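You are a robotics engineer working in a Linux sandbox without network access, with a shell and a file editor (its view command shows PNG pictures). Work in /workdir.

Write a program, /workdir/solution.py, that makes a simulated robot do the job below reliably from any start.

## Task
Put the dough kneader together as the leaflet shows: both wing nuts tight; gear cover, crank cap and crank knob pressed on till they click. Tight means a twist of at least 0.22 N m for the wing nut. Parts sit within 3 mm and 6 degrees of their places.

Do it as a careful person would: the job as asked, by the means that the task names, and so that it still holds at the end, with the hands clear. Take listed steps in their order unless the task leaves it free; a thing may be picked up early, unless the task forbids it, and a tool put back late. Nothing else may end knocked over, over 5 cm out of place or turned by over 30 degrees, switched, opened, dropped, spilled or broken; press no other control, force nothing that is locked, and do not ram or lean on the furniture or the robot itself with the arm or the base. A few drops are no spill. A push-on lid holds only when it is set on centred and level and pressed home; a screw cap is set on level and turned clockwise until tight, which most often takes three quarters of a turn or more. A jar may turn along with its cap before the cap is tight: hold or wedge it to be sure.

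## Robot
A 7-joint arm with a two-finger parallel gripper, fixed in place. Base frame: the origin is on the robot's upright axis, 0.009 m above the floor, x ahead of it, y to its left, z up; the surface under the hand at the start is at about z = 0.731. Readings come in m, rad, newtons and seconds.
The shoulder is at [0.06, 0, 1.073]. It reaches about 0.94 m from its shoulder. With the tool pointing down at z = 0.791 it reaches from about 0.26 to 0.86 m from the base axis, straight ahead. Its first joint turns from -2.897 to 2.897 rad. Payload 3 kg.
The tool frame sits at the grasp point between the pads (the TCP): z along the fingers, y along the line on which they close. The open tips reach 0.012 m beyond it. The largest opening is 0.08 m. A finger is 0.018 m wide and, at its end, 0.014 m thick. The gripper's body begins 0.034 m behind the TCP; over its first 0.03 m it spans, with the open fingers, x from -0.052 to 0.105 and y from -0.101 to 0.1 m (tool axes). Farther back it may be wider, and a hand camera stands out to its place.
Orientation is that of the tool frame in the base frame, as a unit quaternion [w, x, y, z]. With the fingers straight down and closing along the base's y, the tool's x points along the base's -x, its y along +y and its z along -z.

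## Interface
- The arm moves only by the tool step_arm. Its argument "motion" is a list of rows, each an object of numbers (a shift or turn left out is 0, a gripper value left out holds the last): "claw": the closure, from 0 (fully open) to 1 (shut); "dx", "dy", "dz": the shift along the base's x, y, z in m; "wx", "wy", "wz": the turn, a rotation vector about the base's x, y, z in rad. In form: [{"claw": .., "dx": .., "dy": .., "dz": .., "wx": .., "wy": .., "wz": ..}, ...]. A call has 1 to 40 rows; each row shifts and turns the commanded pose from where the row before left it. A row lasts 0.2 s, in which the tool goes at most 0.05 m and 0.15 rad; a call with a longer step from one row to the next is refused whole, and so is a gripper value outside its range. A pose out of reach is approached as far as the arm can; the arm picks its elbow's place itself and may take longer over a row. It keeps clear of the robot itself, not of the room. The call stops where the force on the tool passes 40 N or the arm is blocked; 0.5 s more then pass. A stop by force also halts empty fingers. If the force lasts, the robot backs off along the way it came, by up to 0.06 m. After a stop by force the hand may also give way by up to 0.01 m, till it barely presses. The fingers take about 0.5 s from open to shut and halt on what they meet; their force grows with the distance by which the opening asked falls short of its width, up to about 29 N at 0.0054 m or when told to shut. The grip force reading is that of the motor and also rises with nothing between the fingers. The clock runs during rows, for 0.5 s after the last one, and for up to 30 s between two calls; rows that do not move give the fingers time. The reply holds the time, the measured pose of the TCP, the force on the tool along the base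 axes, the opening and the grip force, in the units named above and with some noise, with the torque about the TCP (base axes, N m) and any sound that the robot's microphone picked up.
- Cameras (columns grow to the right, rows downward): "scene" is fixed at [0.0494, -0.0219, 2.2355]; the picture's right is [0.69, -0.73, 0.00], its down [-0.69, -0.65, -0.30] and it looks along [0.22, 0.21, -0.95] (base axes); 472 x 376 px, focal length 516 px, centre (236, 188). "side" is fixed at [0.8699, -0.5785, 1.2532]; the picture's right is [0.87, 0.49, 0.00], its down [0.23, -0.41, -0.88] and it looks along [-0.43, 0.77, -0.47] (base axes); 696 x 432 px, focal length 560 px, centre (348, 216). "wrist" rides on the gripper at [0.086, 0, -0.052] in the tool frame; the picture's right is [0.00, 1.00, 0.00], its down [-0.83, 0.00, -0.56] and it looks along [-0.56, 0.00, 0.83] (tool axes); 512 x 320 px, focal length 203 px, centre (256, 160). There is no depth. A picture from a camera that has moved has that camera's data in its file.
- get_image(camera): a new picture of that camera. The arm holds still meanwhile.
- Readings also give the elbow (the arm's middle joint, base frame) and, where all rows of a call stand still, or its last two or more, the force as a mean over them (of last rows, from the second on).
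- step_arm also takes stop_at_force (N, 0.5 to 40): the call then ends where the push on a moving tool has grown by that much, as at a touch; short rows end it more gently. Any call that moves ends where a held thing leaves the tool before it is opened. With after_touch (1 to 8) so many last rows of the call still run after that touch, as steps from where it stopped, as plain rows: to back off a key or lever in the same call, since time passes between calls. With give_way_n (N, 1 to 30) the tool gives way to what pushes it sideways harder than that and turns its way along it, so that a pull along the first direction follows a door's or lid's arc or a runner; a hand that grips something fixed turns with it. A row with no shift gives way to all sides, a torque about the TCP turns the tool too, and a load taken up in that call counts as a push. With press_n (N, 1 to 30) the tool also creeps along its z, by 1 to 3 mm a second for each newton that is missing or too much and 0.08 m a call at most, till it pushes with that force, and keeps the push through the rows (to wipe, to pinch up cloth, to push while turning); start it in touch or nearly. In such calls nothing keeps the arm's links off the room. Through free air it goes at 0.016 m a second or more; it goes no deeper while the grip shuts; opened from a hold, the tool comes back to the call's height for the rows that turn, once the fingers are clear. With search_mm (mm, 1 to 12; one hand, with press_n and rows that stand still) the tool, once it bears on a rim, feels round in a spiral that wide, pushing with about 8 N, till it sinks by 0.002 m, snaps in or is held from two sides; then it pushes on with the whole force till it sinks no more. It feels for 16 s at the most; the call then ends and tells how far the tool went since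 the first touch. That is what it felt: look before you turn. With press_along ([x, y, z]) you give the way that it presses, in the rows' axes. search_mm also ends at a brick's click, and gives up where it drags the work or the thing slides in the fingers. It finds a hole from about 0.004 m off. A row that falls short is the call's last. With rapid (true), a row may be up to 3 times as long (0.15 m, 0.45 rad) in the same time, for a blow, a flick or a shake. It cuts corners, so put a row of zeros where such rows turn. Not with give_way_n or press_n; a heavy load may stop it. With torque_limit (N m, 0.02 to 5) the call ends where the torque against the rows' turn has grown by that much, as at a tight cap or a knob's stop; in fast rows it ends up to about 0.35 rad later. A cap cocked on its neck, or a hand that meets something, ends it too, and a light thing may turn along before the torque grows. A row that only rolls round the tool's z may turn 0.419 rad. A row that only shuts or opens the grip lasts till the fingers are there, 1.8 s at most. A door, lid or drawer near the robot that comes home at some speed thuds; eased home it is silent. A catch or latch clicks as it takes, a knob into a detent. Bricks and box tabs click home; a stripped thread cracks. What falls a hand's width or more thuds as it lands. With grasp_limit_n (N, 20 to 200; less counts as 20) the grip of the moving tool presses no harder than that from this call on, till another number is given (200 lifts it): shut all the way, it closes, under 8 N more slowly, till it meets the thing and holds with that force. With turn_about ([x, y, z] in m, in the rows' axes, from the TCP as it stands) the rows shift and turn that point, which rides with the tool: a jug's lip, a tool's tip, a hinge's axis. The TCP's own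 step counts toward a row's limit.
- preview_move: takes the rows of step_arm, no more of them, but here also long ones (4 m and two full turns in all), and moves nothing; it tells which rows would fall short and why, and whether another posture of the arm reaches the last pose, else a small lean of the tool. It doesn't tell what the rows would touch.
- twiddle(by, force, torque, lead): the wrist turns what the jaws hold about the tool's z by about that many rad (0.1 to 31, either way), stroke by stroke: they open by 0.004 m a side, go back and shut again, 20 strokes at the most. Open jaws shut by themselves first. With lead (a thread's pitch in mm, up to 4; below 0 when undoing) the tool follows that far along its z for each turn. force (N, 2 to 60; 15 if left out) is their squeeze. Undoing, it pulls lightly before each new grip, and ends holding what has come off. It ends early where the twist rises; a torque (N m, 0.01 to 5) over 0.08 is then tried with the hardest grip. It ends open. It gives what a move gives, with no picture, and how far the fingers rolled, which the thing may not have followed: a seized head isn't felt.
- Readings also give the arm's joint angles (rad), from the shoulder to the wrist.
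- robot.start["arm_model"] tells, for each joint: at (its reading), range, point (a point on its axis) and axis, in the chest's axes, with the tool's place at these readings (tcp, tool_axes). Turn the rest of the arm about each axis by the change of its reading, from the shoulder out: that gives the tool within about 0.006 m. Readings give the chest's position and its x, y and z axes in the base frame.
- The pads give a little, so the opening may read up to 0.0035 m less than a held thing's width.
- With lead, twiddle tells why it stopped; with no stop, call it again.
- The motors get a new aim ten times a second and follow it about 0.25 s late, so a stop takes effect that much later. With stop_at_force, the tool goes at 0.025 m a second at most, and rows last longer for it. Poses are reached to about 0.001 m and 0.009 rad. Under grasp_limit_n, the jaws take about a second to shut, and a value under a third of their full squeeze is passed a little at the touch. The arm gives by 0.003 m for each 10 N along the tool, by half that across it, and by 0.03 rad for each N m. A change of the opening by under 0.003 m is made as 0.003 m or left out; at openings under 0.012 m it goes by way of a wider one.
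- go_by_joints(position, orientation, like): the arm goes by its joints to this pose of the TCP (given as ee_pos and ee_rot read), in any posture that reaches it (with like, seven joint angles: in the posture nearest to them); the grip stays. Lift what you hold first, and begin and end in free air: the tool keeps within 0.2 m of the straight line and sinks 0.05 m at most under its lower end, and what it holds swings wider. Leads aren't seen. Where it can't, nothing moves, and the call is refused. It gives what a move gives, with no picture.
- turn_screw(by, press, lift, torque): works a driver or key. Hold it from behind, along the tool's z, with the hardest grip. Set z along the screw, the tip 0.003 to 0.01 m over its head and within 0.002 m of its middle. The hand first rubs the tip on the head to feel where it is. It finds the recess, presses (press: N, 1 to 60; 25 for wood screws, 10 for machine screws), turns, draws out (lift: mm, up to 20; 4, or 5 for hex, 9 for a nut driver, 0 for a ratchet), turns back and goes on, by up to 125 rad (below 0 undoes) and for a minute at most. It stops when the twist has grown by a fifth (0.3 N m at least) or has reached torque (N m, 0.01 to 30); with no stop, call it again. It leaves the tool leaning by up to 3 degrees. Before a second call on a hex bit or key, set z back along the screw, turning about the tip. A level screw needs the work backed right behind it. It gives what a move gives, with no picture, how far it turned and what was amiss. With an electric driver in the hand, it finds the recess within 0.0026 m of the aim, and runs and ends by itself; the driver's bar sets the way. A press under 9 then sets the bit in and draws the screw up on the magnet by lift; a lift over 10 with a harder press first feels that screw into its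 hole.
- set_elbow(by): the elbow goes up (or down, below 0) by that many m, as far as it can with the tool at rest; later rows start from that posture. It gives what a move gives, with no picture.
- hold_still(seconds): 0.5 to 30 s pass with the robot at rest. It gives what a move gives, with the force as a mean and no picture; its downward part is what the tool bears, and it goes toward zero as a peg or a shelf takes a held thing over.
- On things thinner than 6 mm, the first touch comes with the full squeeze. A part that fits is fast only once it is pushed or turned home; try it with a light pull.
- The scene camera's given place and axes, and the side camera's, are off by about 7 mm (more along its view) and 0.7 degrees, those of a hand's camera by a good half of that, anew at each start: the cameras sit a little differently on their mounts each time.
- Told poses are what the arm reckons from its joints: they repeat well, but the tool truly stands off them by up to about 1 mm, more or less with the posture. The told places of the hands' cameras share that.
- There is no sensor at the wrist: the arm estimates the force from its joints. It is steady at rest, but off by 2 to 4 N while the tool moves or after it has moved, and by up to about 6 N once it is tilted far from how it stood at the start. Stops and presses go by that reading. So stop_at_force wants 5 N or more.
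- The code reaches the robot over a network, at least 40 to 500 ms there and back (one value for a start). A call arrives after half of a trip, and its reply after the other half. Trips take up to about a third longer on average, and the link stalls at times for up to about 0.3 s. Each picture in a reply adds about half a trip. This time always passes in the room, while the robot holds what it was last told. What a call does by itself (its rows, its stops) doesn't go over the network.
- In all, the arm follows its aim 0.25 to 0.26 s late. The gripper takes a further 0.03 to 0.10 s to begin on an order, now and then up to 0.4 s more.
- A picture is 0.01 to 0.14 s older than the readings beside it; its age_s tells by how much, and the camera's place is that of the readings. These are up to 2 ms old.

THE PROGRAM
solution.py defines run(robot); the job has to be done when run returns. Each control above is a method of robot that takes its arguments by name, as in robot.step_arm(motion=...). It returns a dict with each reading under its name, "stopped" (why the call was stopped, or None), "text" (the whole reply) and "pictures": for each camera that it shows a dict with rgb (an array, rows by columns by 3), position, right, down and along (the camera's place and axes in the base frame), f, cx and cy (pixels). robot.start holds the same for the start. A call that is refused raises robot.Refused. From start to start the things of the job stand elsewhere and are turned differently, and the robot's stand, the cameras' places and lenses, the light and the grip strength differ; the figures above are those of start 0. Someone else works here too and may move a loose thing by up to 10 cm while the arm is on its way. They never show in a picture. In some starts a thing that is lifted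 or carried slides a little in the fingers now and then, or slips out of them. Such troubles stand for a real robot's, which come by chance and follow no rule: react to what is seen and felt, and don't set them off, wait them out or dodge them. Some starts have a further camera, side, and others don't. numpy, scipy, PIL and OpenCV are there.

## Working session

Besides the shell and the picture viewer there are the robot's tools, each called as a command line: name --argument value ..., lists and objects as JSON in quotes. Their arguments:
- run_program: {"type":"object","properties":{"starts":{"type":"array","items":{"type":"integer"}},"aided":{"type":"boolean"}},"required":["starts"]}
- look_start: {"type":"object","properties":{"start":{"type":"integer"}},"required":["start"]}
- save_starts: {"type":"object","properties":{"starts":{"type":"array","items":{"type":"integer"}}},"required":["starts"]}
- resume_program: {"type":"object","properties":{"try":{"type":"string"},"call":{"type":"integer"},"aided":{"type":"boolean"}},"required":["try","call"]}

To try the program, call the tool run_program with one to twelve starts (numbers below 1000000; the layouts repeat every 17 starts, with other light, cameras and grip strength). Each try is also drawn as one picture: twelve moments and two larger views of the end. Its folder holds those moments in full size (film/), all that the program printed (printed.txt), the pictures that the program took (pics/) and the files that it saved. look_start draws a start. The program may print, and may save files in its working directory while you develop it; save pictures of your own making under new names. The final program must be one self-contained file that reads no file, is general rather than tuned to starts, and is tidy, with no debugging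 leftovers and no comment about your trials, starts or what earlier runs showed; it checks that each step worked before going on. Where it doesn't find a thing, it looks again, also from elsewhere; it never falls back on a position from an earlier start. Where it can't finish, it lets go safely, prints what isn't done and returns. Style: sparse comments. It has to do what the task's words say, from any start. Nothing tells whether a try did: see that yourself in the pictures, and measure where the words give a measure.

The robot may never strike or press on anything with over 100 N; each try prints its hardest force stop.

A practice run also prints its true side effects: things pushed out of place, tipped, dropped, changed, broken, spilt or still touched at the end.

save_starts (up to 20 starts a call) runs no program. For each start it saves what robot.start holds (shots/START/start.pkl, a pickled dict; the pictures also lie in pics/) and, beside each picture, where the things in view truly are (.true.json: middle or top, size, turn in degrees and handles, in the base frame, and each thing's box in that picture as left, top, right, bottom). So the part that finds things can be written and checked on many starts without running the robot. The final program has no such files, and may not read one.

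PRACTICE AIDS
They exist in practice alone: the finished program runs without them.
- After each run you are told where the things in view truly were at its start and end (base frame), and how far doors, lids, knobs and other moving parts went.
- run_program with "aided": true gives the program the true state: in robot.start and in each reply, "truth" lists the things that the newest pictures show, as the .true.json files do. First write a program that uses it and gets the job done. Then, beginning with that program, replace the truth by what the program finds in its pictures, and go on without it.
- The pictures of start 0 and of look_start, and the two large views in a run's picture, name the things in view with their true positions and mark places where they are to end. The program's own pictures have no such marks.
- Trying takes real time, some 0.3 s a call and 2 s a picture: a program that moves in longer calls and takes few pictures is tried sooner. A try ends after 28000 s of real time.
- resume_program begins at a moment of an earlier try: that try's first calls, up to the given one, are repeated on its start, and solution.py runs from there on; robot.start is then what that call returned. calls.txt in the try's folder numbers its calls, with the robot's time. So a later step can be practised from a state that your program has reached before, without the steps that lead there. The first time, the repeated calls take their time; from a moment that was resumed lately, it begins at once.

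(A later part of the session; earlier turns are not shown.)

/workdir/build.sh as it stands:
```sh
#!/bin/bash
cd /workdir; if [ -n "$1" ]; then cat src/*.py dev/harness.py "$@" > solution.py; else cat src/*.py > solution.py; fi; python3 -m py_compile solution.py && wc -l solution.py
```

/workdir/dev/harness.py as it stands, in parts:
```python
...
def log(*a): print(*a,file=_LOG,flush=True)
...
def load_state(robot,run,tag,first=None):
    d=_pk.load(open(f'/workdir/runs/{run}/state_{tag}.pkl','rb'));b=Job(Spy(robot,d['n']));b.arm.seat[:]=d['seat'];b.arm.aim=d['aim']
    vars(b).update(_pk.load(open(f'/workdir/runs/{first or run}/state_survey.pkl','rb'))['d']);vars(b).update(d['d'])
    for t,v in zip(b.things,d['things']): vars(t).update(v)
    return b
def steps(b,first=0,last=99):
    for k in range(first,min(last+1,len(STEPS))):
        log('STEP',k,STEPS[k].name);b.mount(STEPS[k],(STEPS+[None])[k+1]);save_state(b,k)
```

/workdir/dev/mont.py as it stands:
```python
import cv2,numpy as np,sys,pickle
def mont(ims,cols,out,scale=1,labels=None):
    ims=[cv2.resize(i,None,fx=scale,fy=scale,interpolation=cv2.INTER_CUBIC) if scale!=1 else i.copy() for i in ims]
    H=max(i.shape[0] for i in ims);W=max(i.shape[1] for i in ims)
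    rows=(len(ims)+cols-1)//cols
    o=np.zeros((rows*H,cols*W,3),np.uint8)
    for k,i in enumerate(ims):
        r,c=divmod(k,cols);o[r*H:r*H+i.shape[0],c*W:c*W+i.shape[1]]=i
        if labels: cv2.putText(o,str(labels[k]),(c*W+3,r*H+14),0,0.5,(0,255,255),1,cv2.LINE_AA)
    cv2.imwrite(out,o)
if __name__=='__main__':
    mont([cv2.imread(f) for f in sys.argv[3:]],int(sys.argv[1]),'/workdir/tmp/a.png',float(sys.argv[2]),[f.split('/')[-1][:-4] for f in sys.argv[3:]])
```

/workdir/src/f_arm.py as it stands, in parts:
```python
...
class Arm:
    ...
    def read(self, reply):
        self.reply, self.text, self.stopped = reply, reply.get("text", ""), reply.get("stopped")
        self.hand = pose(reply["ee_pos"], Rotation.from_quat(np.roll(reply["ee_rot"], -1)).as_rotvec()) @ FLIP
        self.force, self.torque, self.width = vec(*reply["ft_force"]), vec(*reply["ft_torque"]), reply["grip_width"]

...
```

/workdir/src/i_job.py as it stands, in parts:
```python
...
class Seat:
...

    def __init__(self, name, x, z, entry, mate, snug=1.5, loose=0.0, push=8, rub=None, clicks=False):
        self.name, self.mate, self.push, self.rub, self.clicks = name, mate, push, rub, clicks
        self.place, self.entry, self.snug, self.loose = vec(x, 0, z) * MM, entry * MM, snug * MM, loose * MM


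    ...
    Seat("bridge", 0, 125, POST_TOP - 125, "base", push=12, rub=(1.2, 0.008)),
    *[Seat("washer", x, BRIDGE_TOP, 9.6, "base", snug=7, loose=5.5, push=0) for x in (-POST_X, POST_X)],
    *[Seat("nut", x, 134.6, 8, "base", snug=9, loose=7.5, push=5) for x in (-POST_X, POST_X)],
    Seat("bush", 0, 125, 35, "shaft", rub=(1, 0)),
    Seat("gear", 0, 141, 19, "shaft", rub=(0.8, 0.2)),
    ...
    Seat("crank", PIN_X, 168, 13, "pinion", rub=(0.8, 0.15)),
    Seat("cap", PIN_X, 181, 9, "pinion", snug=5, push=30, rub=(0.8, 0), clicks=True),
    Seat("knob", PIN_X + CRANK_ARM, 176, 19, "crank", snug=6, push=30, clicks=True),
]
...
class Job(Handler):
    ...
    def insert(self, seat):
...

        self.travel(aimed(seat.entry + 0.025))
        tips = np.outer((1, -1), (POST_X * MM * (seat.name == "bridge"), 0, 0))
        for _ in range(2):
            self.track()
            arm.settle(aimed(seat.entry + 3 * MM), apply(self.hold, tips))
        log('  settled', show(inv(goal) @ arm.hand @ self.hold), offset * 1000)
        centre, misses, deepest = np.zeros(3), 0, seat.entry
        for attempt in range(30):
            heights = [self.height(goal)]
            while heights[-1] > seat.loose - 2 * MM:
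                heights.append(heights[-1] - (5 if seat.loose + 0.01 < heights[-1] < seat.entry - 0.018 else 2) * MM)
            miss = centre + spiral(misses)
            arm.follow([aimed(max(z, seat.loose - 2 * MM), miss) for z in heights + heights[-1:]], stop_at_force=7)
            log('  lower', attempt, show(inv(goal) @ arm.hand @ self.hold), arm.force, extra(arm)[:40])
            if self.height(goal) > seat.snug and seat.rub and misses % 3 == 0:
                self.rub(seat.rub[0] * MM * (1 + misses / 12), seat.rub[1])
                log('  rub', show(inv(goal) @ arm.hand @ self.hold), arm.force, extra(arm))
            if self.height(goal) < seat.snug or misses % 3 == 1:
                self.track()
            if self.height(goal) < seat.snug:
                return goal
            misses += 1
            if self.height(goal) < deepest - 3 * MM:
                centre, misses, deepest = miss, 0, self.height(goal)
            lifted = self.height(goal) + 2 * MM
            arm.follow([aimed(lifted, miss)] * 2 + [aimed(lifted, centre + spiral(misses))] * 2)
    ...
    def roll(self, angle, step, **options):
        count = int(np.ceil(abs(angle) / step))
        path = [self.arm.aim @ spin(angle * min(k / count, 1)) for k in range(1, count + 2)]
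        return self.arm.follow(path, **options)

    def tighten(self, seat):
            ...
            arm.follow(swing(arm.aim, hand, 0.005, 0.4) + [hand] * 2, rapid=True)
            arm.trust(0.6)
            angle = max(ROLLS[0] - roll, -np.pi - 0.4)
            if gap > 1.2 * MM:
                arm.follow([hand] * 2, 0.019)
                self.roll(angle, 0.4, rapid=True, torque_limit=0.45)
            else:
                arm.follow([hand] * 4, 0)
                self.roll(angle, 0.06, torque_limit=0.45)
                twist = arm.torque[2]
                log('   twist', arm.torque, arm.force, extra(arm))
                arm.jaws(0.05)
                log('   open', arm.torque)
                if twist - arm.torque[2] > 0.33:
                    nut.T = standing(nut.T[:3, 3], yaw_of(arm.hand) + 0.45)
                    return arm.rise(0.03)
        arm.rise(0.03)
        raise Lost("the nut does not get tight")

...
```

```bash
cd /workdir && d=$(ls -d runs/020*); grep -E "^(search|star|spir|free)|track" $d/log.txt | cut -c1-230
```

```text
   track [-0.24  0.04  0.31] yaw -0.0 tilt [ 0.1 -0.2] [0.91 0.91 0.91 0.68 0.91] 0.0198
   track [ 0.09 -0.02 -0.1 ] yaw 0.0 tilt [-0.  -0.1] [0.85 0.85 0.85 0.6  0.85] 0.0198
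search [-0.18 -0.68  0.  ] 122.7 [ 0.37  0.04 42.81] yaw 0.2 tilt [-0.3  0.1] [-1.6  1.   2. ] 10.2 the tool went since the first touch: [0.0003, 0.0018, -0.08]
star [-0.22  0.66  0.  ] 109.1 [ 0.18  2.19 98.21] yaw 0.2 tilt [0.1 0.2] [-0.4  1.7  0.3] 4.2 
free [0.67 0.2  0.  ]
   track [-0.04  0.    0.01] yaw 0.0 tilt [-0.1  0.6] [0.87 0.87 0.87 0.61 0.87] 0.0195
search [0.7  0.08 0.  ] 109.0 [-0.12  0.85 28.42] yaw 0.1 tilt [0.2 0.6] [-0.5  0.   0.2] 9.0 the tool went since the first touch: [-0.0005, -0.0012, -0.0805]
free [ 0.58 -0.39  0.  ]
free [0.7  0.07 0.  ]
   track [ 0.1  -0.01 -0.01] yaw -0.0 tilt [0.  0.3] [0.84 0.84 0.84 0.58 0.84] 0.0195
search [-0.31 -0.63  0.  ] 108.9 [ 0.03 -0.01 29.01] yaw 0.0 tilt [-0.2  0.4] [-1.4  0.2  1.3] 9.1 the tool went since the first touch: [0.0001, 0.0001, -0.0799]
star [ 0.27 -0.65  0.  ] 109.1 [ 0.27  0.23 93.72] yaw 0.2 tilt [-0.1  0.8] [-0.2  0.6  1.7] 4.1 
spir [-0.55 -0.43  0.  ] 109.0 [ 0.1   0.12 83.92] yaw 0.3 tilt [-0.3  0.6] [-0.2 -1.2  1.4] 5.8 
   track [0.05 0.04 0.02] yaw 0.0 tilt [ 0.  -0.3] [0.84 0.84 0.84 0.63 0.84] 0.0195
search [0.68 0.18 0.  ] 108.7 [ 0.51  0.34 36.03] yaw 0.2 tilt [-0.5 -0.3] [-1.3 -0.3 -0.1] 10.1 the tool went since the first touch: [-0.0019, -0.0002, -0.0729]
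star [ 0.59 -0.38  0.  ] 109.0 [ 0.68 -0.04 98.53] yaw 0.2 tilt [-0.5 -0. ] [-2.9  0.9  2. ] 4.1 
free [0.7  0.01 0.  ]
   track [-0.04  0.03  0.07] yaw -0.0 tilt [ 0.3 -0.7] [0.87 0.87 0.87 0.64 0.87] 0.0195
free [ 0.67 -0.19  0.  ]
free [0.68 0.16 0.  ]
spir [ 0.27 -0.65  0.  ] 109.2 [ 0.73 -0.27 89.21] yaw 0.3 tilt [-0.4 -0.1] [-0.8  0.5  0.4] 5.8 
   track [-0.03 -0.03  0.09] yaw 0.0 tilt [ 0.1 -0.7] [0.85 0.85 0.85 0.58 0.86] 0.0192
free [0.23 0.66 0.  ]
star [ 0.68 -0.17  0.  ] 109.1 [ 0.48 -0.28 93.8 ] yaw 0.1 tilt [-0.8  0.1] [-0.5 -0.1  0.5] 4.2 
spir [-0.56 -0.42  0.  ] 109.1 [-0.73 -0.58 85.3 ] yaw 0.2 tilt [-0.6 -0. ] [-1.9  0.1  2. ] 5.9 
   track [ 0.24 -0.06 -0.02] yaw 0.0 tilt [-0.2 -0.7] [0.85 0.85 0.85 0.66 0.86] 0.019
free [-0.35  0.6   0.  ]
star [-0.69  0.13  0.  ] 109.1 [-0.65  0.51 92.17] yaw 0.1 tilt [-0.5 -0.1] [-0.2  1.6  0.7] 4.2 
spir [0.69 0.14 0.  ] 108.9 [ 0.15  0.7  87.07] yaw 0.3 tilt [-0.4  0.1] [-0.1  0.6  0.5] 5.8 
   track [ 0.03  0.03 -0.01] yaw -0.0 tilt [ 0.  -0.3] [0.87 0.87 0.87 0.66 0.88] 0.0187
```

```bash
cd /workdir && python3 - <<'E'
p='src/i_job.py';s=open(p).read()
s=s.replace("push=8, rub=None, clicks=False","push=8, rub=(1.2, 0.25), clicks=False")
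s=s.replace("snug=7, loose=5.5","snug=8.2, loose=5.5")
s=s.replace('35, "shaft", rub=(1, 0))','35, "shaft")').replace("push=30, rub=(0.8, 0), clicks","push=30, clicks")
s=s.replace("seat.snug and seat.rub and misses % 3 == 0","seat.snug and misses % 2 == 0").replace("misses % 3 == 1","misses % 2 == 1").replace("for attempt in range(30)","for attempt in range(16)")
s=s.replace("""                self.roll(angle, 0.06, torque_limit=0.45)
                twist = arm.torque[2]
""","""                if not self.roll(angle, 0.1, torque_limit=0.4):
                    self.roll(-0.12, 0.04)
                twist = arm.torque[2]
""")
open(p,'w').write(s)
E
cat > tmp/res.py <<'E'
def run(robot):
    b=load_state(robot,'019_start4',7);steps(b,8)
E
./build.sh tmp/res.py
```

```text
1611 solution.py
```

resume_program --try "019_start4" --call 479

```text
start 4: the program crashed; ended at 1867 s after 434 calls; force stops 0; side effects: none; picture: runs/021_start4/film.png
truly, at the start (base frame, m): kneader base middle [0.506, 0.173, 0.818], turned -59.0 degrees; kneader bowl middle [0.349, 0.558, 0.8], turned -122.0 degrees; drive shaft middle [0.382, 0.343, 0.82], turned -57.0 degrees; dough blade middle [0.227, 0.413, 0.78], turned -141.0 degrees; pillar sleeve middle [0.491, 0.414, 0.807], turned -57.0 degrees; pillar sleeve middle [0.436, 0.379, 0.807], turned -57.0 degrees; kneader bridge middle [0.71, -0.153, 0.781], turned 33.0 degrees; post washer middle [0.5, -0.069, 0.763], turned -57.0 degrees; post washer middle [0.53, -0.115, 0.763], turned -57.0 degrees; brass bush middle [0.664, -0.099, 0.763], turned -57.0 degrees; large gear middle [0.559, -0.06, 0.764], turned 55.0 degrees; steel pinion middle [0.428, -0.032, 0.775], turned -106.0 degrees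; kneader crank middle [0.665, 0.008, 0.768], turned -57.0 degrees; breaker rod middle [0.254, 0.338, 0.795], turned -57.0 degrees; water dripper middle [0.38, 0.075, 0.769], turned 105.0 degrees; wing nut middle [0.623, -0.13, 0.764], turned -19.0 degrees
truly, at the end (base frame, m): kneader base middle [0.505, 0.172, 0.818], turned -60.0 degrees; kneader bowl middle [0.505, 0.174, 0.812], turned -166.0 degrees; drive shaft middle [0.505, 0.174, 0.842], turned -124.0 degrees; dough blade middle [0.496, 0.18, 0.806], turned 177.0 degrees; pillar sleeve middle [0.567, 0.069, 0.819], turned -42.0 degrees; pillar sleeve middle [0.445, 0.276, 0.819], turned -14.0 degrees; kneader bridge middle [0.505, 0.173, 0.886], turned -59.0 degrees; post washer middle [0.566, 0.069, 0.88], turned -153.0 degrees; brass bush middle [0.505, 0.173, 0.88], turned -5.0 degrees; large gear middle [0.505, 0.174, 0.897], turned 113.0 degrees; steel pinion middle [0.522, 0.145, 0.908], turned -49.0 degrees; kneader crank middle [0.665, 0.008, 0.768], turned -57.0 degrees; breaker rod middle [0.254, 0.338, 0.795], turned -57.0 degrees; water dripper middle [0.38, 0.075, 0.769], turned 105.0 degrees; wing nut middle [0.445, 0.276, 0.89], turned 125.0 degrees; wing nut middle [0.566, 0.069, 0.89], turned 123.0 degrees
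Traceback (most recent call last):
  File "solution.py", line 1611, in run
    b=load_state(robot,'019_start4',7);steps(b,8)
                                       ~~~~~^^^^^
  File "solution.py", line 1609, in steps
    log('STEP',k,STEPS[k].name);b.mount(STEPS[k],(STEPS+[None])[k+1]);save_state(b,k)
                                ~~~~~~~^^^^^^^^^^^^^^^^^^^^^^^^^^^^^^
  File "solution.py", line 1576, in mount
    raise Lost(f"the {seat.name} could not be fitted")
<run_path>.Lost: the cover could not be fitted
```

```bash
cd /workdir && d=$(ls -d runs/021*); grep -E "STEP|PLACED|TROUBLE|SOUND|== state|twist|open" $d/log.txt | cut -c1-160 | head -70
```

```text
STEP 8 nut
   twist [ 0.06 -0.02 -0.16] [-0.4 -3.   0.1] 
   open [ 0.11  0.13 -0.15]
   twist [-0.34 -0.02 -0.25] [ 2.9  0.4 -0.4] 
   open [-0.32 -0.02 -0.26]
   twist [-0.37  0.01 -0.03] [-0.1  1.5  0.7] 
   open [-0.32  0.04 -0.09]
   twist [ 0.15 -0.05  0.23] [-0.3 -2.3  0.5] 
   open [-0.12 -0.21 -0.08]
   twist [0.02 0.31 0.57] [ 0.1 -0.8 -0.6] 
   open [-0.27  0.16  0.01]
  PLACED nut [ 0.38 -0.19 -0.84] 1.9138994245046814e-11 0.8822044640618626
== state 8 call 600 pic 26 t 1206.2 cpu 5 MB 112 01:31:11
STEP 9 nut
   twist [-0.17  0.18 -0.05] [ 4.9 -1.9 -0.6] 
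   open [-0.17  0.16 -0.03]
   twist [-0.32 -0.09  0.12] [ 4.4 -1.2 -0.8] 
   open [-0.23 -0.07  0.09]
   twist [-0.24 -0.03  0.29] [-1.  -0.6 -2. ] 
   open [-0.16  0.07  0.03]
   twist [-0.25  0.12  0.37] [ 0.2  0.  -0.9] 
   open [-0.14  0.18 -0.09]
  PLACED nut [ 1.03  0.05 -0.36] 2.914906724586755e-11 0.8640960845889297
== state 9 call 715 pic 51 t 1435.3 cpu 10 MB 116 01:37:46
STEP 10 bush
  PLACED bush [ 0.92 -0.18  0.  ] 3.367857667552117 0.9469366793844193
== state 10 call 755 pic 64 t 1519.8 cpu 12 MB 116 01:39:55
STEP 11 gear
  PLACED gear [ 1.14  0.19 -0.13] 6.271085493344819e-11 1.417557862029333
== state 11 call 782 pic 74 t 1578.7 cpu 15 MB 116 01:41:13
STEP 12 pinion
  PLACED pinion [0.45 0.26 0.16] 1.0177195363994998e-10 0.9809759020590465
== state 12 call 816 pic 84 t 1651.4 cpu 17 MB 116 01:43:02
STEP 13 cover
   SOUND 829 heard: thud
TROUBLE the part slipped out of the fingers heard: thud | stopped in row 11: the held thing left the tool; the commanded pose is now the measured one
TROUBLE the cover can't be taken as it lies out of reach, approached as far as the arm can: row 1
TROUBLE something is in the way of the fingers 
TROUBLE the cover can't be taken as it lies out of reach, approached as far as the arm can: row 1
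TROUBLE the cover can't be taken as it lies out of reach, approached as far as the arm can: row 1
TROUBLE the cover can't be taken as it lies out of reach, approached as far as the arm can: row 1
```

```bash
cd /workdir && d=$(ls -d runs/021*); awk '/STEP 10/,/STEP 13/' $d/log.txt | grep -E "STEP|lower|rub|settled|press|keyed|closeup|grasp" | cut -c1-140; awk '/STEP 13/,0' $d/log.txt | cut -c1-200 | head -30
```

```text
STEP 10 bush
  closeup bush [ 0.59 -1.04 -0.46] yaw 21.5 tilt [0. 0.] 0.98
  grasp bush -0.9 [  0.   0. -21.] yaw 27.0 tilt [0. 0.] cost 0.2 roll 0.16 lean 0 True
  settled [ 0.34 -1.58 38.57] yaw 0.1 tilt [-0.1 -0. ] [1.47 0.12 0.  ]
  lower 0 [ 0.35 -0.48  5.97] yaw 0.1 tilt [-0.1 -0. ] [-0.8  1.2 -0.1] stopped in row 17: the force on the tool
  rub [ 0.85 -0.7  -2.23] yaw -0.4 tilt [-0.1 -0. ] [0.5 1.4 2.9] 
  press 8 [ 1.51 -0.76 -2.53] yaw -0.5 tilt [-1.2 -1.4] [-0.8  0.9  7.7] 
STEP 11 gear
  closeup gear [-0.05  0.26 -0.42] yaw 0.1 tilt [ 0. -0.] 1.32
   keyed [ -0.27 -16.63  27.01  10.64  -5.72 -22.09  21.55   5.19 -11.18 -27.54  16.1 ] [0.85 0.85 0.75 0.85]
  grasp gear -1.7 [ -0.   -0.  -21.5] yaw 15.0 tilt [-0.  0.] cost 0.0 roll 0.82 lean 0 True
  settled [-0.18 -1.51 21.75] yaw -0.3 tilt [ 0. -0.] [1.37 0.25 0.  ]
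  lower 0 [-0.64 -0.38  0.85] yaw 0.2 tilt [-0.1  0. ] [-0.1  0.9  1.4] stopped in row 14: the force on the tool
  press 8 [-0.46 -0.43  0.72] yaw 0.5 tilt [ 0.4 -0.5] [-1.8  0.4  7.5] 
STEP 12 pinion
  closeup pinion [ 0.32  0.4  -0.13] yaw -1.2 tilt [0. 0.] 1.09
   keyed [ -2.84  21.16 -14.84   9.16 -26.84] [0.56 0.56 0.57 0.56]
  grasp pinion -1.0 [ -0.   0. -33.] yaw 45.0 tilt [ 0. -0.] cost 0.3 roll 0.58 lean 0 True
  settled [-0.36  0.17 24.36] yaw 0.0 tilt [ 0.2 -0.1] [0. 0. 0.]
  lower 0 [ 0.01 -0.14 19.66] yaw 0.0 tilt [-0.3  0.1] [-1.1  0.6 -2.3] stopped in row 6: the force on the tool 
  rub [-0.22  0.19 -0.44] yaw 0.0 tilt [-0.   0.1] [-1.4  0.2  4.3] 
  press 8 [-0.21  0.31 -0.3 ] yaw 0.7 tilt [0.4 0. ] [-3.5  0.1  8.9] 
   keyed [ -0.19  23.81 -12.19  11.81 -24.19] [0.5 0.5 0.5 0.5]
STEP 13 cover
STEP 13 cover
  closeup cover [ 0.54 -0.07 -1.52] yaw -0.1 tilt [-0.  0.] 1.01
  grasp cover -0.5 [ 10.   0. -28.] yaw -180.0 tilt [ 0. -0.] cost 0.6 roll 2.07 lean 0 True
  closed 0.0575 [-0.7  0.7  0.2] [ 0.46  0.1  -0.03] yaw 0.2 tilt [-0.  0.]
   track [-0.33  0.31  0.34] yaw 0.0 tilt [ 0.3 -0.5] [0.9  0.9  0.9  0.41 0.9 ] 0.0575
   SOUND 829 heard: thud
TROUBLE the part slipped out of the fingers heard: thud | stopped in row 11: the held thing left the tool; the commanded pose is now the measured one
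  review base [-0.46  0.33  0.03] yaw -0.2 tilt [-0.  0.] 0.86
  review bridge [  0.24   0.31 124.89] yaw 0.1 tilt [0.1 0.3] 0.95
   keyed [ -1.38  22.62 -13.38  10.62 -25.38] [0.57 0.57 0.57 0.57]
  review pinion [ 33.13   0.88 132.9 ] yaw -169.7 tilt [-0.  0.] 1.11
  closeup cover [ -5.23   1.52 -11.16] yaw 1.2 tilt [-0. -0.] 0.15
  rescan cover [161.83  79.37  31.97] yaw 92.6 tilt [  4.  -89.9] 0.21
  searched cover [('[ 54.58 134.74  -1.64] yaw 178.4 tilt [-0.  0.]', '0.89')]
  closeup cover [-1.57 -0.22  0.52] yaw -0.4 tilt [ 0. -0.] 0.90
  grasp cover 60.0 None False
TROUBLE the cover can't be taken as it lies out of reach, approached as far as the arm can: row 1
  review base [-0.2   0.01  0.1 ] yaw -0.1 tilt [0. 0.] 0.87
  review bridge [  0.26   0.31 125.09] yaw 0.2 tilt [0.1 0.3] 0.95
   keyed [ -2.09  21.91 -14.09   9.91 -26.09] [0.54 0.54 0.54 0.54]
  review pinion [ 33.17   0.96 133.13] yaw -169.3 tilt [-0.  0.] 1.09
  closeup cover [ 0.43  0.29 -0.24] yaw 0.2 tilt [0. 0.] 0.90
  grasp cover 59.9 [ 21.8    0.   -16.43] yaw -180.0 tilt [ -0. -40.] cost 54.9 roll -1.40 lean 41 False
  blocked [-0.54  0.09 11.46] yaw 0.0 tilt [-0.5 -0.2] stopped in row 15: the force on the tool changed by as much as was asked; the commanded pose now lies on the row's line, as far along as the tool
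TROUBLE something is in the way of the fingers 
  review base [ 0.64 -0.19 -0.07] yaw -0.0 tilt [-0. -0.] 0.88
  review bridge [ -0.28   0.4  125.1 ] yaw 0.2 tilt [0. 0.] 0.95
   keyed [ -1.49  22.51 -13.49  10.51 -25.49] [0.53 0.53 0.53 0.53]
  review pinion [ 32.96   1.1  133.22] yaw -170.5 tilt [-0.  0.] 1.07
  closeup cover [-0.49 -0.98  1.33] yaw -0.2 tilt [-0. -0.] 0.90
```

View /workdir/runs/021_start4/film.png

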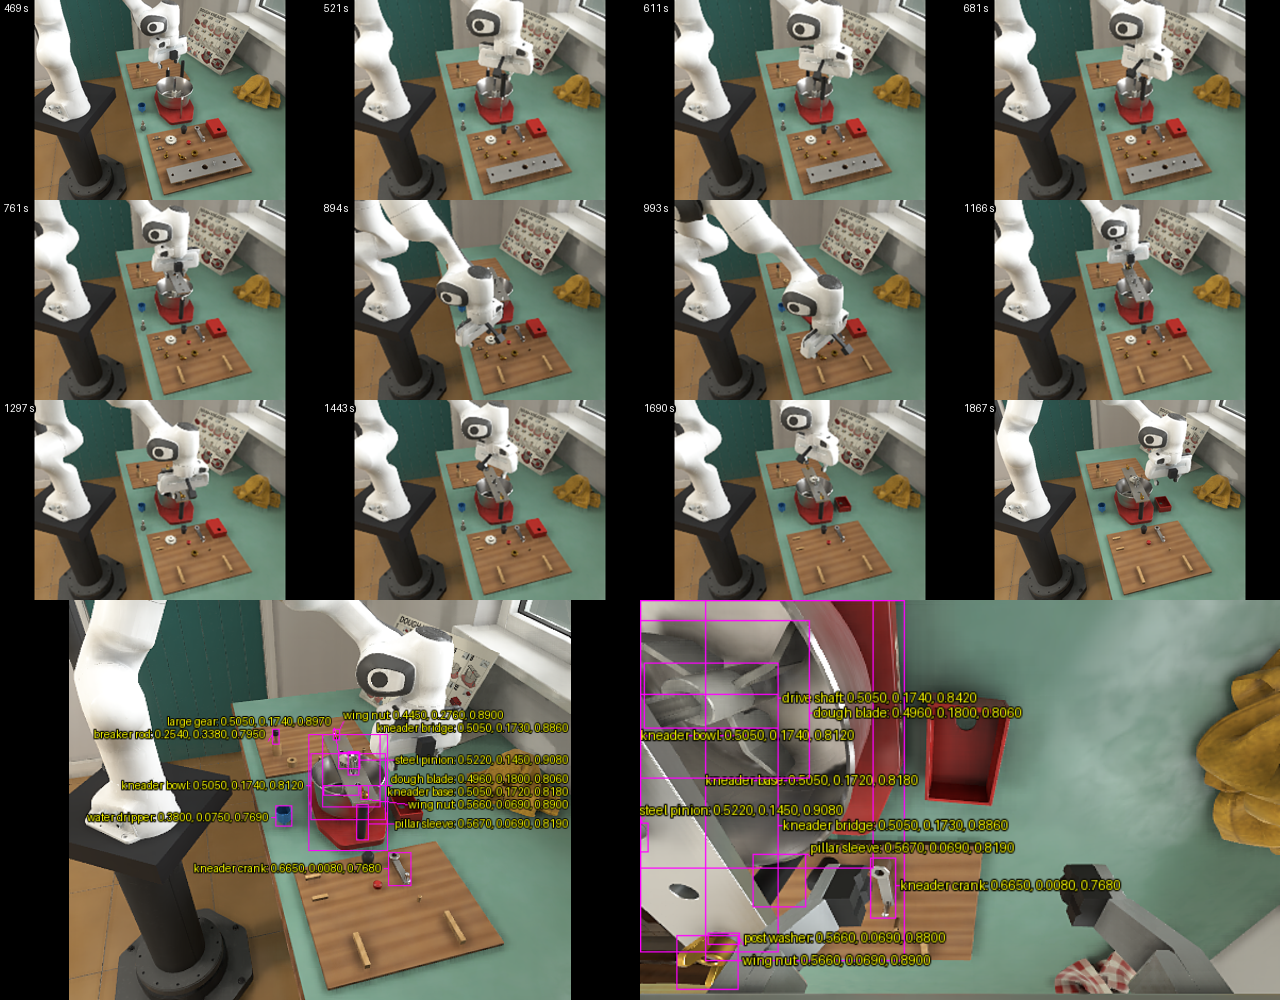

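```bash
cd /workdir && d=$(ls -d runs/021*); awk '/^# 826 /,/^# 830 /' $d/texts.txt | grep -v -E "chest|elbow|joint" | cut -c1-200; grep -E "^ *829" $d/calls.txt | cut -c1-1500; grep -h "track" runs/019*/log.txt $d/log.txt | awk '{print $0}' | python3 -c "
import sys,re
for l in sys.stdin:
    v=[float(x) for x in re.findall(r'-?\d+\.?\d*',l)]
    if max(map(abs,v[:3]))>1.0 or abs(v[3])>3: print(l.strip()[:100])"
```

```text
# 826 step_arm {'motion': 1} 
 t: 1676.0
ee_pos: [0.7237, 0.0525, 0.7808]
ee_rot: [0.0, 0.879, -0.477, 0.0]
ft_force: [-0.7, 0.7, 0.2]
mean force: [-0.66, 0.8, 0.16]
ft_torque: [-0.1, 0.03, 0.18]
grip_width: 0.0575
grasp_force: 30.3
# 827 step_arm {'motion': 9} 
 t: 1678.7
ee_pos: [0.7236, 0.0516, 0.8309]
ee_rot: [0.002, 0.878, -0.478, -0.003]
ft_force: [-1.9, 1.2, -0.5]
ft_torque: [-0.17, 0.0, 0.03]
grip_width: 0.0575
grasp_force: 30.4
# 828 get_image {'camera': 'wrist'} 
 taken
# 829 step_arm {'motion': 24, 'rapid': False} 
 t: 1682.1
ee_pos: [0.6434, 0.1084, 0.9905]
ee_rot: [0.002, 0.874, -0.486, 0.0]
ft_force: [-1.4, 0.9, -0.7]
ft_torque: [0.13, 0.0, 0.0]
grip_width: 0.0
grasp_force: 23.6
heard: thud
stopped in row 11: the held thing left the tool; the commanded pose is now the measured one
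# 830 step_arm {'motion': 13, 'rapid': True} 
829 1682.1 s step_arm
track [ 0.07  0.57 -0.6 ] yaw 3.5 tilt [ 0.1 -0. ] [0.41 0.75 0.37 0.19 0.5 ] 0.003
track [ 0.15  0.06 -1.19] yaw -0.0 tilt [-0.1  0.3] [0.87 0.87 0.87 0.87 0.87] 0.0145
track [ 0.18  0.13 -0.3 ] yaw -7.0 tilt [0.  0.1] [0.45 0.54 0.54 0.31 0.53] 0.015
track [ 0.03  0.01 -0.5 ] yaw -3.7 tilt [-0.   2.1] [0.57 0.57 0.56 0.38 0.57] 0.0147
track [ 0.94  0.09 -1.48] yaw -0.0 tilt [ 0.1 -0.6] [0.82 0.83 0.83 0.3  0.41] 0.0245
```

```bash
cd /workdir && cat > tmp/res.py <<'E'
def run(robot):
    b=load_state(robot,'021_start4',12,'019_start4');log(list(robot.start));steps(b,13)
E
./build.sh tmp/res.py
```

```text
1611 solution.py
```

resume_program --try "021_start4" --call 816

```text
start 4: the program crashed; ended at 2648 s after 433 calls; force stops 0; side effects: kn cup is still touched; picture: runs/022_start4/film.png
truly, at the start (base frame, m): kneader base middle [0.506, 0.173, 0.818], turned -59.0 degrees; kneader bowl middle [0.349, 0.558, 0.8], turned -122.0 degrees; drive shaft middle [0.382, 0.343, 0.82], turned -57.0 degrees; dough blade middle [0.227, 0.413, 0.78], turned -141.0 degrees; pillar sleeve middle [0.491, 0.414, 0.807], turned -57.0 degrees; pillar sleeve middle [0.436, 0.379, 0.807], turned -57.0 degrees; kneader bridge middle [0.71, -0.153, 0.781], turned 33.0 degrees; post washer middle [0.5, -0.069, 0.763], turned -57.0 degrees; post washer middle [0.53, -0.115, 0.763], turned -57.0 degrees; brass bush middle [0.664, -0.099, 0.763], turned -57.0 degrees; large gear middle [0.559, -0.06, 0.764], turned 55.0 degrees; steel pinion middle [0.428, -0.032, 0.775], turned -106.0 degrees; kneader crank middle [0.665, 0.008, 0.768], turned -57.0 degrees; breaker rod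 middle [0.254, 0.338, 0.795], turned -57.0 degrees; water dripper middle [0.38, 0.075, 0.769], turned 105.0 degrees; wing nut middle [0.623, -0.13, 0.764], turned -19.0 degrees
truly, at the end (base frame, m): kneader base middle [0.506, 0.173, 0.818], turned -59.0 degrees; kneader bowl middle [0.506, 0.174, 0.812], turned -166.0 degrees; drive shaft middle [0.505, 0.174, 0.842], turned -126.0 degrees; dough blade middle [0.497, 0.179, 0.806], turned 176.0 degrees; pillar sleeve middle [0.567, 0.069, 0.819], turned -42.0 degrees; kneader bridge middle [0.505, 0.173, 0.886], turned -59.0 degrees; brass bush middle [0.506, 0.173, 0.88], turned -2.0 degrees; large gear middle [0.505, 0.174, 0.897], turned 114.0 degrees; steel pinion middle [0.522, 0.145, 0.908], turned -41.0 degrees; kneader crank middle [0.665, 0.008, 0.768], turned -57.0 degrees; breaker rod middle [0.254, 0.338, 0.795], turned -57.0 degrees; water dripper middle [0.544, 0.108, 0.92], turned 22.0 degrees; wing nut middle [0.445, 0.276, 0.89], turned 126.0 degrees; wing nut middle [0.566, 0.069, 0.89], turned 123.0 degrees; gear cover middle [0.51, 0.164, 0.896], turned -56.0 degrees; crank cap middle [0.631, -0.049, 0.761], turned -147.0 degrees
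Traceback (most recent call last):
  File "solution.py", line 1611, in run
    b=load_state(robot,'021_start4',12,'019_start4');log(list(robot.start));steps(b,13)
                                                                            ~~~~~^^^^^^
  File "solution.py", line 1609, in steps
    log('STEP',k,STEPS[k].name);b.mount(STEPS[k],(STEPS+[None])[k+1]);save_state(b,k)
                                ~~~~~~~^^^^^^^^^^^^^^^^^^^^^^^^^^^^^^
  File "solution.py", line 1576, in mount
    raise Lost(f"the {seat.name} could not be fitted")
<run_path>.Lost: the dripper could not be fitted
```

```bash
cd /workdir; d=$(ls -d runs/022*); head -1 $d/log.txt;  grep -E "STEP|PLACED|TROUBLE|SOUND|lower|rub|press" $d/log.txt | cut -c1-130 | head -70
```

```text
['stopped', 'text', 't', 'ee_pos', 'ee_rot', 'ft_force', 'ft_torque', 'grip_width', 'grasp_force', 'joint angles', 'elbow', 'chest position', 'chest axes', 'taken', 'pictures', 'arm_model']
STEP 13 cover
  lower 0 [0.07 0.34 1.15] yaw -0.1 tilt [-0.   0.1] [-1.7  1.7  1.2] stopped in row 14: the force on the tool
  press 12 [0.15 0.42 0.29] yaw -0.1 tilt [-0.   0.1] [-2.9  0.7 11.6] 
   SOUND 848 heard: snap
  press 20 [ 0.   -0.31 -0.37] yaw -0.1 tilt [-0.1  0.3] [-6.  -2.  18.1] heard: snap
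  press 30 [ 0.08 -0.33 -0.4 ] yaw -0.1 tilt [-0.2  0.1] [-9.7 -3.2 30.5] 
  PLACED cover [-0.18  0.27 -0.25] 1.2001767317120722e-10 0.9863673669982919
STEP 14 dripper
  lower 0 [ 0.61 -0.53  2.47] yaw 0.2 tilt [ 0.  -0.1] [-1.3  0.6  0.6] stopped in row 13: the force on the tool
  rub [ 0.75 -0.67  2.47] yaw 0.3 tilt [-0.2  0. ] [0.8 1.8 5.9] 
  lower 1 [0.02 0.2  2.27] yaw 0.1 tilt [-0.2  0. ] [-1.3  1.   0.1] stopped in row 4: the force on the tool 
  rub [0.56 0.11 2.27] yaw 0.2 tilt [0.1 0.1] [-2.   1.6  5.3] 
  lower 2 [ 0.51 -0.2   2.27] yaw 0.1 tilt [0.2 0.4] [-1.2  0.7  2. ] stopped in row 4: the force on the tool 
  lower 3 [ 0.11 -1.16  2.95] yaw 0.2 tilt [ 0.1 -0.1] [-0.5  1.9  0. ] stopped in row 6: the force on the tool 
  rub [ 0.66 -1.06  2.75] yaw 0.1 tilt [ 0.1 -0.3] [-2.5 -0.4  6.5] 
  lower 4 [ 0.53 -0.97  2.75] yaw 0.0 tilt [ 0.1 -0.2] [-0.2  0.7 -1.4] stopped in row 4: the force on the tool 
  lower 5 [-0.4  -0.11  2.73] yaw 0.0 tilt [-0.1 -0.1] [-0.2  0.9  0.1] stopped in row 5: the force on the tool 
  rub [ 0.91 -0.58  2.52] yaw 0.0 tilt [ 0.1 -0.4] [-2.3 -0.1  6.5] 
  lower 6 [ 0.11 -1.78  2.52] yaw 0.0 tilt [ 0.2 -0.1] [-1.1  0.2  0.4] stopped in row 4: the force on the tool 
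  lower 7 [1.04 0.38 2.86] yaw 0.1 tilt [ 0.2 -0.1] [-1.5  0.6  1.9] stopped in row 5: the force on the tool 
  rub [1.04 0.1  2.66] yaw 0.3 tilt [ 0.2 -0.2] [-2.8  0.5  4.6] 
  lower 8 [-0.07 -0.99  2.86] yaw 0.3 tilt [ 0.2 -0.2] [-0.3  1.  -2. ] stopped in row 5: the force on the tool 
  lower 9 [ 0.27 -1.21  2.66] yaw 0.3 tilt [0.2 0.1] [-4.6  0.7  1. ] stopped in row 4: the force on the tool 
  rub [ 1.03 -0.57  2.66] yaw 0.3 tilt [ 0.3 -0.1] [-5.3  1.6  5.1] 
  lower 10 [0.19 0.3  2.66] yaw 0.3 tilt [ 0.2 -0. ] [-0.3  0.2  0.9] stopped in row 5: the force on the tool 
  lower 11 [-0.37 -1.6   2.67] yaw 0.2 tilt [-0.   0.1] [-0.4  2.3  0.7] stopped in row 5: the force on the tool 
  rub [-0.35 -2.1   2.17] yaw 0.3 tilt [-0.  -0.1] [-0.9  1.7  5. ] 
  lower 12 [ 0.66 -0.38  1.97] yaw 0.2 tilt [-0.2 -0.2] [-3.2 -0.5  2.5] stopped in row 4: the force on the tool 
  lower 13 [-0.48 -0.41  2.54] yaw 0.2 tilt [ 0.1 -0.5] [-3.2  0.4  0.7] stopped in row 5: the force on the tool 
  rub [-0.61 -0.47  2.34] yaw 0.3 tilt [ 0.4 -0.3] [-0.7 -0.6  4.4] 
  lower 14 [ 0.1  -1.86  2.24] yaw 0.3 tilt [ 0.4 -0.2] [-3.2 -2.9  2.5] stopped in row 3: the force on the tool 
  lower 15 [0.97 0.41 2.59] yaw 0.2 tilt [ 0.  -0.2] [-0.2 -0.6  0.6] stopped in row 5: the force on the tool 
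  rub [1.25 0.49 2.49] yaw 0.2 tilt [ 0.2 -0.2] [-2.5  0.8  4.6] 
TROUBLE the dripper does not go in 
  lower 0 [ 0.1  -0.26  2.68] yaw 0.0 tilt [-0.1 -0.2] [-0.3  0.6  0.9] stopped in row 13: the force on the tool
  rub [ 0.49 -0.61  2.38] yaw 0.1 tilt [ 0.1 -0.1] [-1.9 -0.2  3.9] 
  lower 1 [ 0.66 -0.46  2.28] yaw 0.0 tilt [ 0.1 -0.1] [0.7 1.2 1.9] stopped in row 4: the force on the tool 
  rub [ 0.29 -0.49  2.27] yaw 0.1 tilt [ 0.2 -0.1] [-2.6  0.4  3.8] 
  lower 2 [0.55 0.23 2.28] yaw 0.1 tilt [ 0.2 -0. ] [-1.1  0.   0.9] stopped in row 3: the force on the tool 
  lower 3 [-0.26 -0.72  2.79] yaw 0.2 tilt [0.2 0. ] [-2.1 -0.8  4.5] stopped in row 5: the force on the tool 
  rub [-0.37 -0.95  2.69] yaw 0.0 tilt [ 0.1 -0. ] [-0.6  1.   5.4] 
  lower 4 [ 0.44 -0.06  2.89] yaw 0.0 tilt [-0.   0.1] [ 0.1 -0.6  0.7] stopped in row 5: the force on the tool 
  lower 5 [-0.03  0.86  2.92] yaw -0.0 tilt [ 0.1 -0.1] [-0.1  1.   2.1] stopped in row 5: the force on the tool 
  rub [0.14 0.35 2.92] yaw 0.1 tilt [-0.2 -0. ] [1.1 0.  4.8] 
  lower 6 [ 0.06 -1.47  2.82] yaw 0.2 tilt [-0.1  0.2] [-2.6  1.3  3.8] stopped in row 5: the force on the tool 
  lower 7 [1.32 0.24 3.06] yaw 0.1 tilt [-0.1 -0.2] [0.9 0.4 0.3] stopped in row 5: the force on the tool 
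  rub [1.33 0.32 2.96] yaw 0.0 tilt [-0.  -0.2] [-0.9 -0.2  4.8] 
  lower 8 [-0.69  0.    3.16] yaw 0.0 tilt [ 0.1 -0.1] [ 0.9 -0.4 -0.3] stopped in row 4: the force on the tool 
  lower 9 [ 0.31 -0.95  3.38] yaw 0.0 tilt [-0.1  0.2] [-1.   1.3  0.8] stopped in row 5: the force on the tool 
  rub [ 0.66 -0.48  3.18] yaw -0.2 tilt [0.3 0. ] [-2.7  1.6  5.5] 
  lower 10 [-0.03  0.72  3.08] yaw -0.2 tilt [0.3 0.1] [-0.2  0.6  0.9] stopped in row 5: the force on the tool 
  lower 11 [-0.32 -1.17  3.02] yaw 0.3 tilt [ 0.1 -0. ] [-0.4  1.4  1.1] stopped in row 6: the force on the tool 
  rub [ 0.13 -1.6   2.92] yaw 0.5 tilt [ 0.2 -0.4] [-2.9  0.8  5.2] 
  lower 12 [ 1.3  -0.24  2.92] yaw 0.6 tilt [ 0.1 -0. ] [-2.7  0.9  0.4] stopped in row 4: the force on the tool 
  lower 13 [-0.07  0.43  3.29] yaw 0.4 tilt [ 0.1 -0. ] [-2.3  1.1  1.1] stopped in row 5: the force on the tool 
  rub [0.24 0.54 3.19] yaw 0.5 tilt [ 0.1 -0.3] [-0.8  1.2  4.4] 
  lower 14 [-0.02 -1.38  3.09] yaw 0.4 tilt [ 0.2 -0.2] [-0.5  1.5  0.4] stopped in row 4: the force on the tool 
  lower 15 [ 1.27 -0.33  3.34] yaw 0.4 tilt [-0.1  0. ] [-1.1 -0.6 -0.2] stopped in row 6: the force on the tool 
  rub [ 1.26 -0.41  3.34] yaw 0.4 tilt [-0.2  0. ] [-0.8 -0.6  5.2] 
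TROUBLE the dripper does not go in 
  lower 0 [ 0.48 -0.34 24.44] yaw 0.3 tilt [0.  0.3] [-1.5  0.3  5.1] stopped in row 5: the force on the tool 
  rub [ 0.28 -0.32 24.64] yaw 0.2 tilt [-0.1  0. ] [-1.7  0.5  4.2] 
  lower 1 [ 0.29  0.81 24.84] yaw 0.1 tilt [-0.2 -0.1] [-2.1 -0.2  2.2] stopped in row 5: the force on the tool 
  lower 2 [ 0.26 -0.27 24.44] yaw -0.4 tilt [-0.2 -0.2] [-1.5  1.1  2.4] stopped in row 5: the force on the tool 
  rub [-0.11 -0.63 24.04] yaw 0.1 tilt [-0.2 -0.1] [-1.2 -1.   5.3] 
  lower 3 [ 0.91  0.42 24.54] yaw -0.1 tilt [-0.3 -0.2] [-0.6 -1.1  2.1] stopped in row 5: the force on the tool 
  lower 4 [-0.44  0.49 24.56] yaw -0.1 tilt [-0.2 -0. ] [-1.7  0.9  2.7] stopped in row 5: the force on the tool 
  rub [-0.68 -0.19 24.26] yaw 0.1 tilt [-0.1  0.1] [ 0.7 -0.4  4. ] 
  lower 5 [ 0.71 -0.95 24.46] yaw 0.1 tilt [-0.2  0.1] [-2.9  0.5  1.7] stopped in row 5: the force on the tool 
  lower 6 [ 0.6   1.82 24.67] yaw 0.2 tilt [-0.2 -0.1] [-0.1  0.9  2.6] stopped in row 5: the force on the tool 
```

```bash
cd /workdir && cat dev/dv.py | head -60; d=$(ls -d runs/022*); ls $d/pics | head -60 | tr '\n' ' '; awk '/STEP 14/,0' $d/log.txt | head -8 | cut -c1-150; awk '/STEP 14/,0' $d/log.txt | grep -A12 -m1 TROUBLE | cut -c1-150;  awk '/STEP 14/,0' $d/log.txt | grep -A9 -m2 TROUBLE | tail -10 | cut -c1-150
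```

```text
import os;os.environ['OMP_NUM_THREADS']='1';os.environ['OPENBLAS_NUM_THREADS']='1'
import sys,glob,pickle,time;sys.path.insert(0,'/workdir/dev')
from mont import mont
for f in sorted(glob.glob('/workdir/src/*.py')): exec(compile(open(f).read(),f,'exec'))
np.set_printoptions(precision=2,suppress=True,linewidth=200)
def show(T): return f"{T[:3,3]*1000} yaw {np.degrees(yaw_of(T)):.1f} tilt {np.degrees(norm(tilt_of(T))):.1f}"
def over(shape,T,v,size=380,pad=1.15,draw=True,focus=None):
    uv=v.project(apply(T,shape.cloud if focus is None else focus));c=(uv.min(0)+uv.max(0))/2;h=max((uv.max(0)-uv.min(0)).max()/2*pad,8);k=size/2/h
    M=np.array([[-k,0,size/2+k*c[0]],[0,-k,size/2+k*c[1]]])
    im=cv2.warpAffine(v.rgb[:,:,::-1].copy(),M,(size,size),flags=cv2.INTER_CUBIC)
    if draw:
        o=Outline(shape,T,v)
        for p in v.project(apply(T,o.points)):
            q=M@[*p,1];cv2.circle(im,(int(q[0]*16),int(q[1]*16)),12,(255,0,255),-1,cv2.LINE_AA,4)
    return im
def truthT(t): return standing(vec(*t['centre'][:2],t['foot_top_z'][0]),np.radians(t['yaw']))
STARTS=[0,1,2,3,4,5,6,7,8,9,10,11,12,13,15,16]
def load(st):
    S=pickle.load(open(glob.glob(f'/workdir/runs/00[67]_start{st}/shots.pkl')[0],'rb'));C=np.eye(4)
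    V=[View(s['pic'],C,0.08) for s in S];T={t['name']:truthT(t) for t in S[0]['truth']}
    calibrate(C,SHAPES['bridge'],T['kneader bridge'],V[14:23])
    th={}
    for s in S:
        for t in s['truth']: th[(t['name'],round(t['centre'][0],2),round(t['centre'][1],2))]=t
    return V,T,list(th.values()),C
NAMES={'dough blade':'blade','post washer':'washer','steel pinion':'pinion','water dripper':'dripper','gear cover':'cover','brass bush':'bush','large gear':'gear','breaker rod':'rod','drive shaft':'shaft','pillar sleeve':'sleeve','kneader base':'base','kneader crank':'crank','kneader bowl':'bowl','kneader bridge':'bridge','wing nut':'nut','crank knob':'knob','crank cap':'cap'}
def truth_parts(th):
    out=[]
    for t in th:
        n=NAMES[t['name']];c=SHAPES[n].cloud;m=(c.min(0)+c.max(0))/2;T=truthT(t)@shift(-m[0],-m[1])
        if not any(a==n and norm(T[:3,3]-b[:3,3])<.01 for a,b,_ in out): out.append((n,T,t))
    return out
import json
cv2.setNumThreads(1)
def pic(f):
    j=json.load(open(f[:-4]+'.json'));j['rgb']=cv2.imread(f)[:,:,::-1];return j
def pics(run): return sorted(glob.glob(f'/workdir/runs/{run}/pics/*_wrist.png'))
def log(*a): print(*a)
1003_wrist.json 1003_wrist.png 1005_wrist.json 1005_wrist.png 1007_wrist.json 1007_wrist.png 1009_wrist.json 1009_wrist.png 1011_wrist.json 1011_wrist.png 1020_wrist.json 1020_wrist.png 1026_wrist.json 1026_wrist.png 1032_wrist.json 1032_wrist.png 1039_wrist.json 1039_wrist.png 1045_wrist.json 1045_wrist.png 1051_wrist.json 1051_wrist.png 1057_wrist.json 1057_wrist.png 1064_wrist.json 1064_wrist.png 1066_wrist.json 1066_wrist.png 1068_wrist.json 1068_wrist.png 1070_wrist.json 1070_wrist.png 1072_wrist.json 1072_wrist.png 1078_wrist.json 1078_wrist.png 1085_wrist.json 1085_wrist.png 1091_wrist.json 1091_wrist.png 1097_wrist.json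 1097_wrist.png 1103_wrist.json 1103_wrist.png 1109_wrist.json 1109_wrist.png 1115_wrist.json 1115_wrist.png 1121_wrist.json 1121_wrist.png 1125_wrist.json 1125_wrist.png 1127_wrist.json 1127_wrist.png 1130_wrist.json 1130_wrist.png 1132_wrist.json 1132_wrist.png 1134_wrist.json 1134_wrist.png STEP 14 dripper
  review base [ 1.01  0.5  -0.32] yaw -0.0 tilt [0. 0.] 0.91
  review bridge [ -0.67  -0.13 125.9 ] yaw 0.3 tilt [1.  0.3] 0.92
  closeup dripper [ 0.63  0.93 -0.55] yaw -0.1 tilt [-0.  0.] 1.02
  grasp dripper 1.8 [ -4.73   0.   -37.67] yaw -54.0 tilt [-0.  8.] cost 2.2 roll 0.40 lean 8 True
  closed 0.0345 [-0.6  0.8 -1.4] [0.14 0.23 0.42] yaw -0.0 tilt [0.1 0.1]
   track [-0.53  0.12 -0.81] yaw 0.0 tilt [-0.3 -0.2] [0.92 0.92 0.92 0.17 0.92] 0.0345
   track [-0.76  0.05  0.93] yaw -0.0 tilt [0.2 0.4] [0.9  0.9  0.9  0.22 0.9 ] 0.0343
TROUBLE the dripper does not go in 
  review base [-0.29  0.06 -0.07] yaw -0.2 tilt [-0.  0.] 0.91
  review bridge [ -0.59  -0.11 126.05] yaw 0.5 tilt [1.3 0.2] 0.93
   track [-0.1  -0.14  0.29] yaw -0.0 tilt [0.1 0.8] [0.88 0.88 0.88 0.18 0.88] 0.0343
   track [ 0.15 -0.   -0.08] yaw -0.0 tilt [0.  0.1] [0.85 0.85 0.85 0.2  0.85] 0.0343
  settled [-0.1   0.1  20.48] yaw 0.0 tilt [-0.1 -0.2] [0. 0. 0.]
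  lower 0 [ 0.1  -0.26  2.68] yaw 0.0 tilt [-0.1 -0.2] [-0.3  0.6  0.9] stopped in row 13: the force on the tool
  rub [ 0.49 -0.61  2.38] yaw 0.1 tilt [ 0.1 -0.1] [-1.9 -0.2  3.9] 
  lower 1 [ 0.66 -0.46  2.28] yaw 0.0 tilt [ 0.1 -0.1] [0.7 1.2 1.9] stopped in row 4: the force on the tool 
  rub [ 0.29 -0.49  2.27] yaw 0.1 tilt [ 0.2 -0.1] [-2.6  0.4  3.8] 
  lower 2 [0.55 0.23 2.28] yaw 0.1 tilt [ 0.2 -0. ] [-1.1  0.   0.9] stopped in row 3: the force on the tool 
   track [ 0.11 -0.09  0.3 ] yaw 0.0 tilt [-0.3 -1. ] [0.85 0.83 0.82 0.14 0.84] 0.0343
  lower 3 [-0.26 -0.72  2.79] yaw 0.2 tilt [0.2 0. ] [-2.1 -0.8  4.5] stopped in row 5: the force on the tool 
TROUBLE the dripper does not go in 
  review base [ 0.03 -0.12 -0.05] yaw 0.1 tilt [-0.  0.] 0.90
  review bridge [ -0.54  -0.09 126.04] yaw 0.5 tilt [0.7 0.3] 0.93
   track [ 0.32 -0.18 -0.34] yaw 0.0 tilt [0.5 1. ] [0.88 0.88 0.86 0.13 0.86] 0.034
   track [ 0.05 -0.24 -0.03] yaw -0.0 tilt [ 1.1 -0.4] [0.85 0.84 0.84 0.13 0.85] 0.034
  settled [ 0.24 -0.01 23.84] yaw 0.1 tilt [0.2 0.1] [0. 0. 0.]
  lower 0 [ 0.48 -0.34 24.44] yaw 0.3 tilt [0.  0.3] [-1.5  0.3  5.1] stopped in row 5: the force on the tool 
  rub [ 0.28 -0.32 24.64] yaw 0.2 tilt [-0.1  0. ] [-1.7  0.5  4.2] 
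  lower 1 [ 0.29  0.81 24.84] yaw 0.1 tilt [-0.2 -0.1] [-2.1 -0.2  2.2] stopped in row 5: the force on the tool 
   track [ 0.56 -0.01 -0.61] yaw 0.0 tilt [0.2 0.3] [0.84 0.85 0.85 0.15 0.86] 0.034
```

```bash
cd /workdir && d=$(ls -d runs/022*); grep -n get_image $d/calls.txt | awk '{print $1}' | cut -d: -f2 | tr '\n' ' ' | cut -c1-2000 | tr ' ' '\n' | awk '$1>850' | head -50 | tr '\n' ' '; cat dev/mont.py; ls $d/pics | grep png | sort -n | tr '\n' ' ' | sed 's/_wrist.png//g'
```

```text
853 855 857 859 861 863 865 867 869 875 877 879 892 898 904 910 916 922 928 935 937 939 941 943 952 958 964 970 976 982 988 995 997 999 1001 1003 1009 1015 1021 1027 1033 1039 1045 1051 1055 1057 1059 1061 1063 1076 import cv2,numpy as np,sys,pickle
def mont(ims,cols,out,scale=1,labels=None):
    ims=[cv2.resize(i,None,fx=scale,fy=scale,interpolation=cv2.INTER_CUBIC) if scale!=1 else i.copy() for i in ims]
    H=max(i.shape[0] for i in ims);W=max(i.shape[1] for i in ims)
    rows=(len(ims)+cols-1)//cols
    o=np.zeros((rows*H,cols*W,3),np.uint8)
    for k,i in enumerate(ims):
        r,c=divmod(k,cols);o[r*H:r*H+i.shape[0],c*W:c*W+i.shape[1]]=i
        if labels: cv2.putText(o,str(labels[k]),(c*W+3,r*H+14),0,0.5,(0,255,255),1,cv2.LINE_AA)
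    cv2.imwrite(out,o)
if __name__=='__main__':
    mont([cv2.imread(f) for f in sys.argv[3:]],int(sys.argv[1]),'/workdir/tmp/a.png',float(sys.argv[2]),[f.split('/')[-1][:-4] for f in sys.argv[3:]])
881 883 885 887 889 891 893 900 902 909 912 919 921 923 925 927 929 931 933 935 941 943 945 959 965 971 977 983 989 996 1003 1005 1007 1009 1011 1020 1026 1032 1039 1045 1051 1057 1064 1066 1068 1070 1072 1078 1085 1091 1097 1103 1109 1115 1121 1125 1127 1130 1132 1134 1147 1153 1159 1165 1171 1177 1184 1191 1193 1195 1197 1201 1214 1220 1226 1232 1239 1245 1251 1258 1260 1262 1265 1269 1281 1287 1293 1300 1306 1312 1318 
```

```bash
cd /workdir && d=$(ls -d runs/022*)/pics; python3 dev/mont.py 2 1.25 $d/931_wrist.png $d/945_wrist.png $d/959_wrist.png $d/1078_wrist.png
```

```text
(no output)
```

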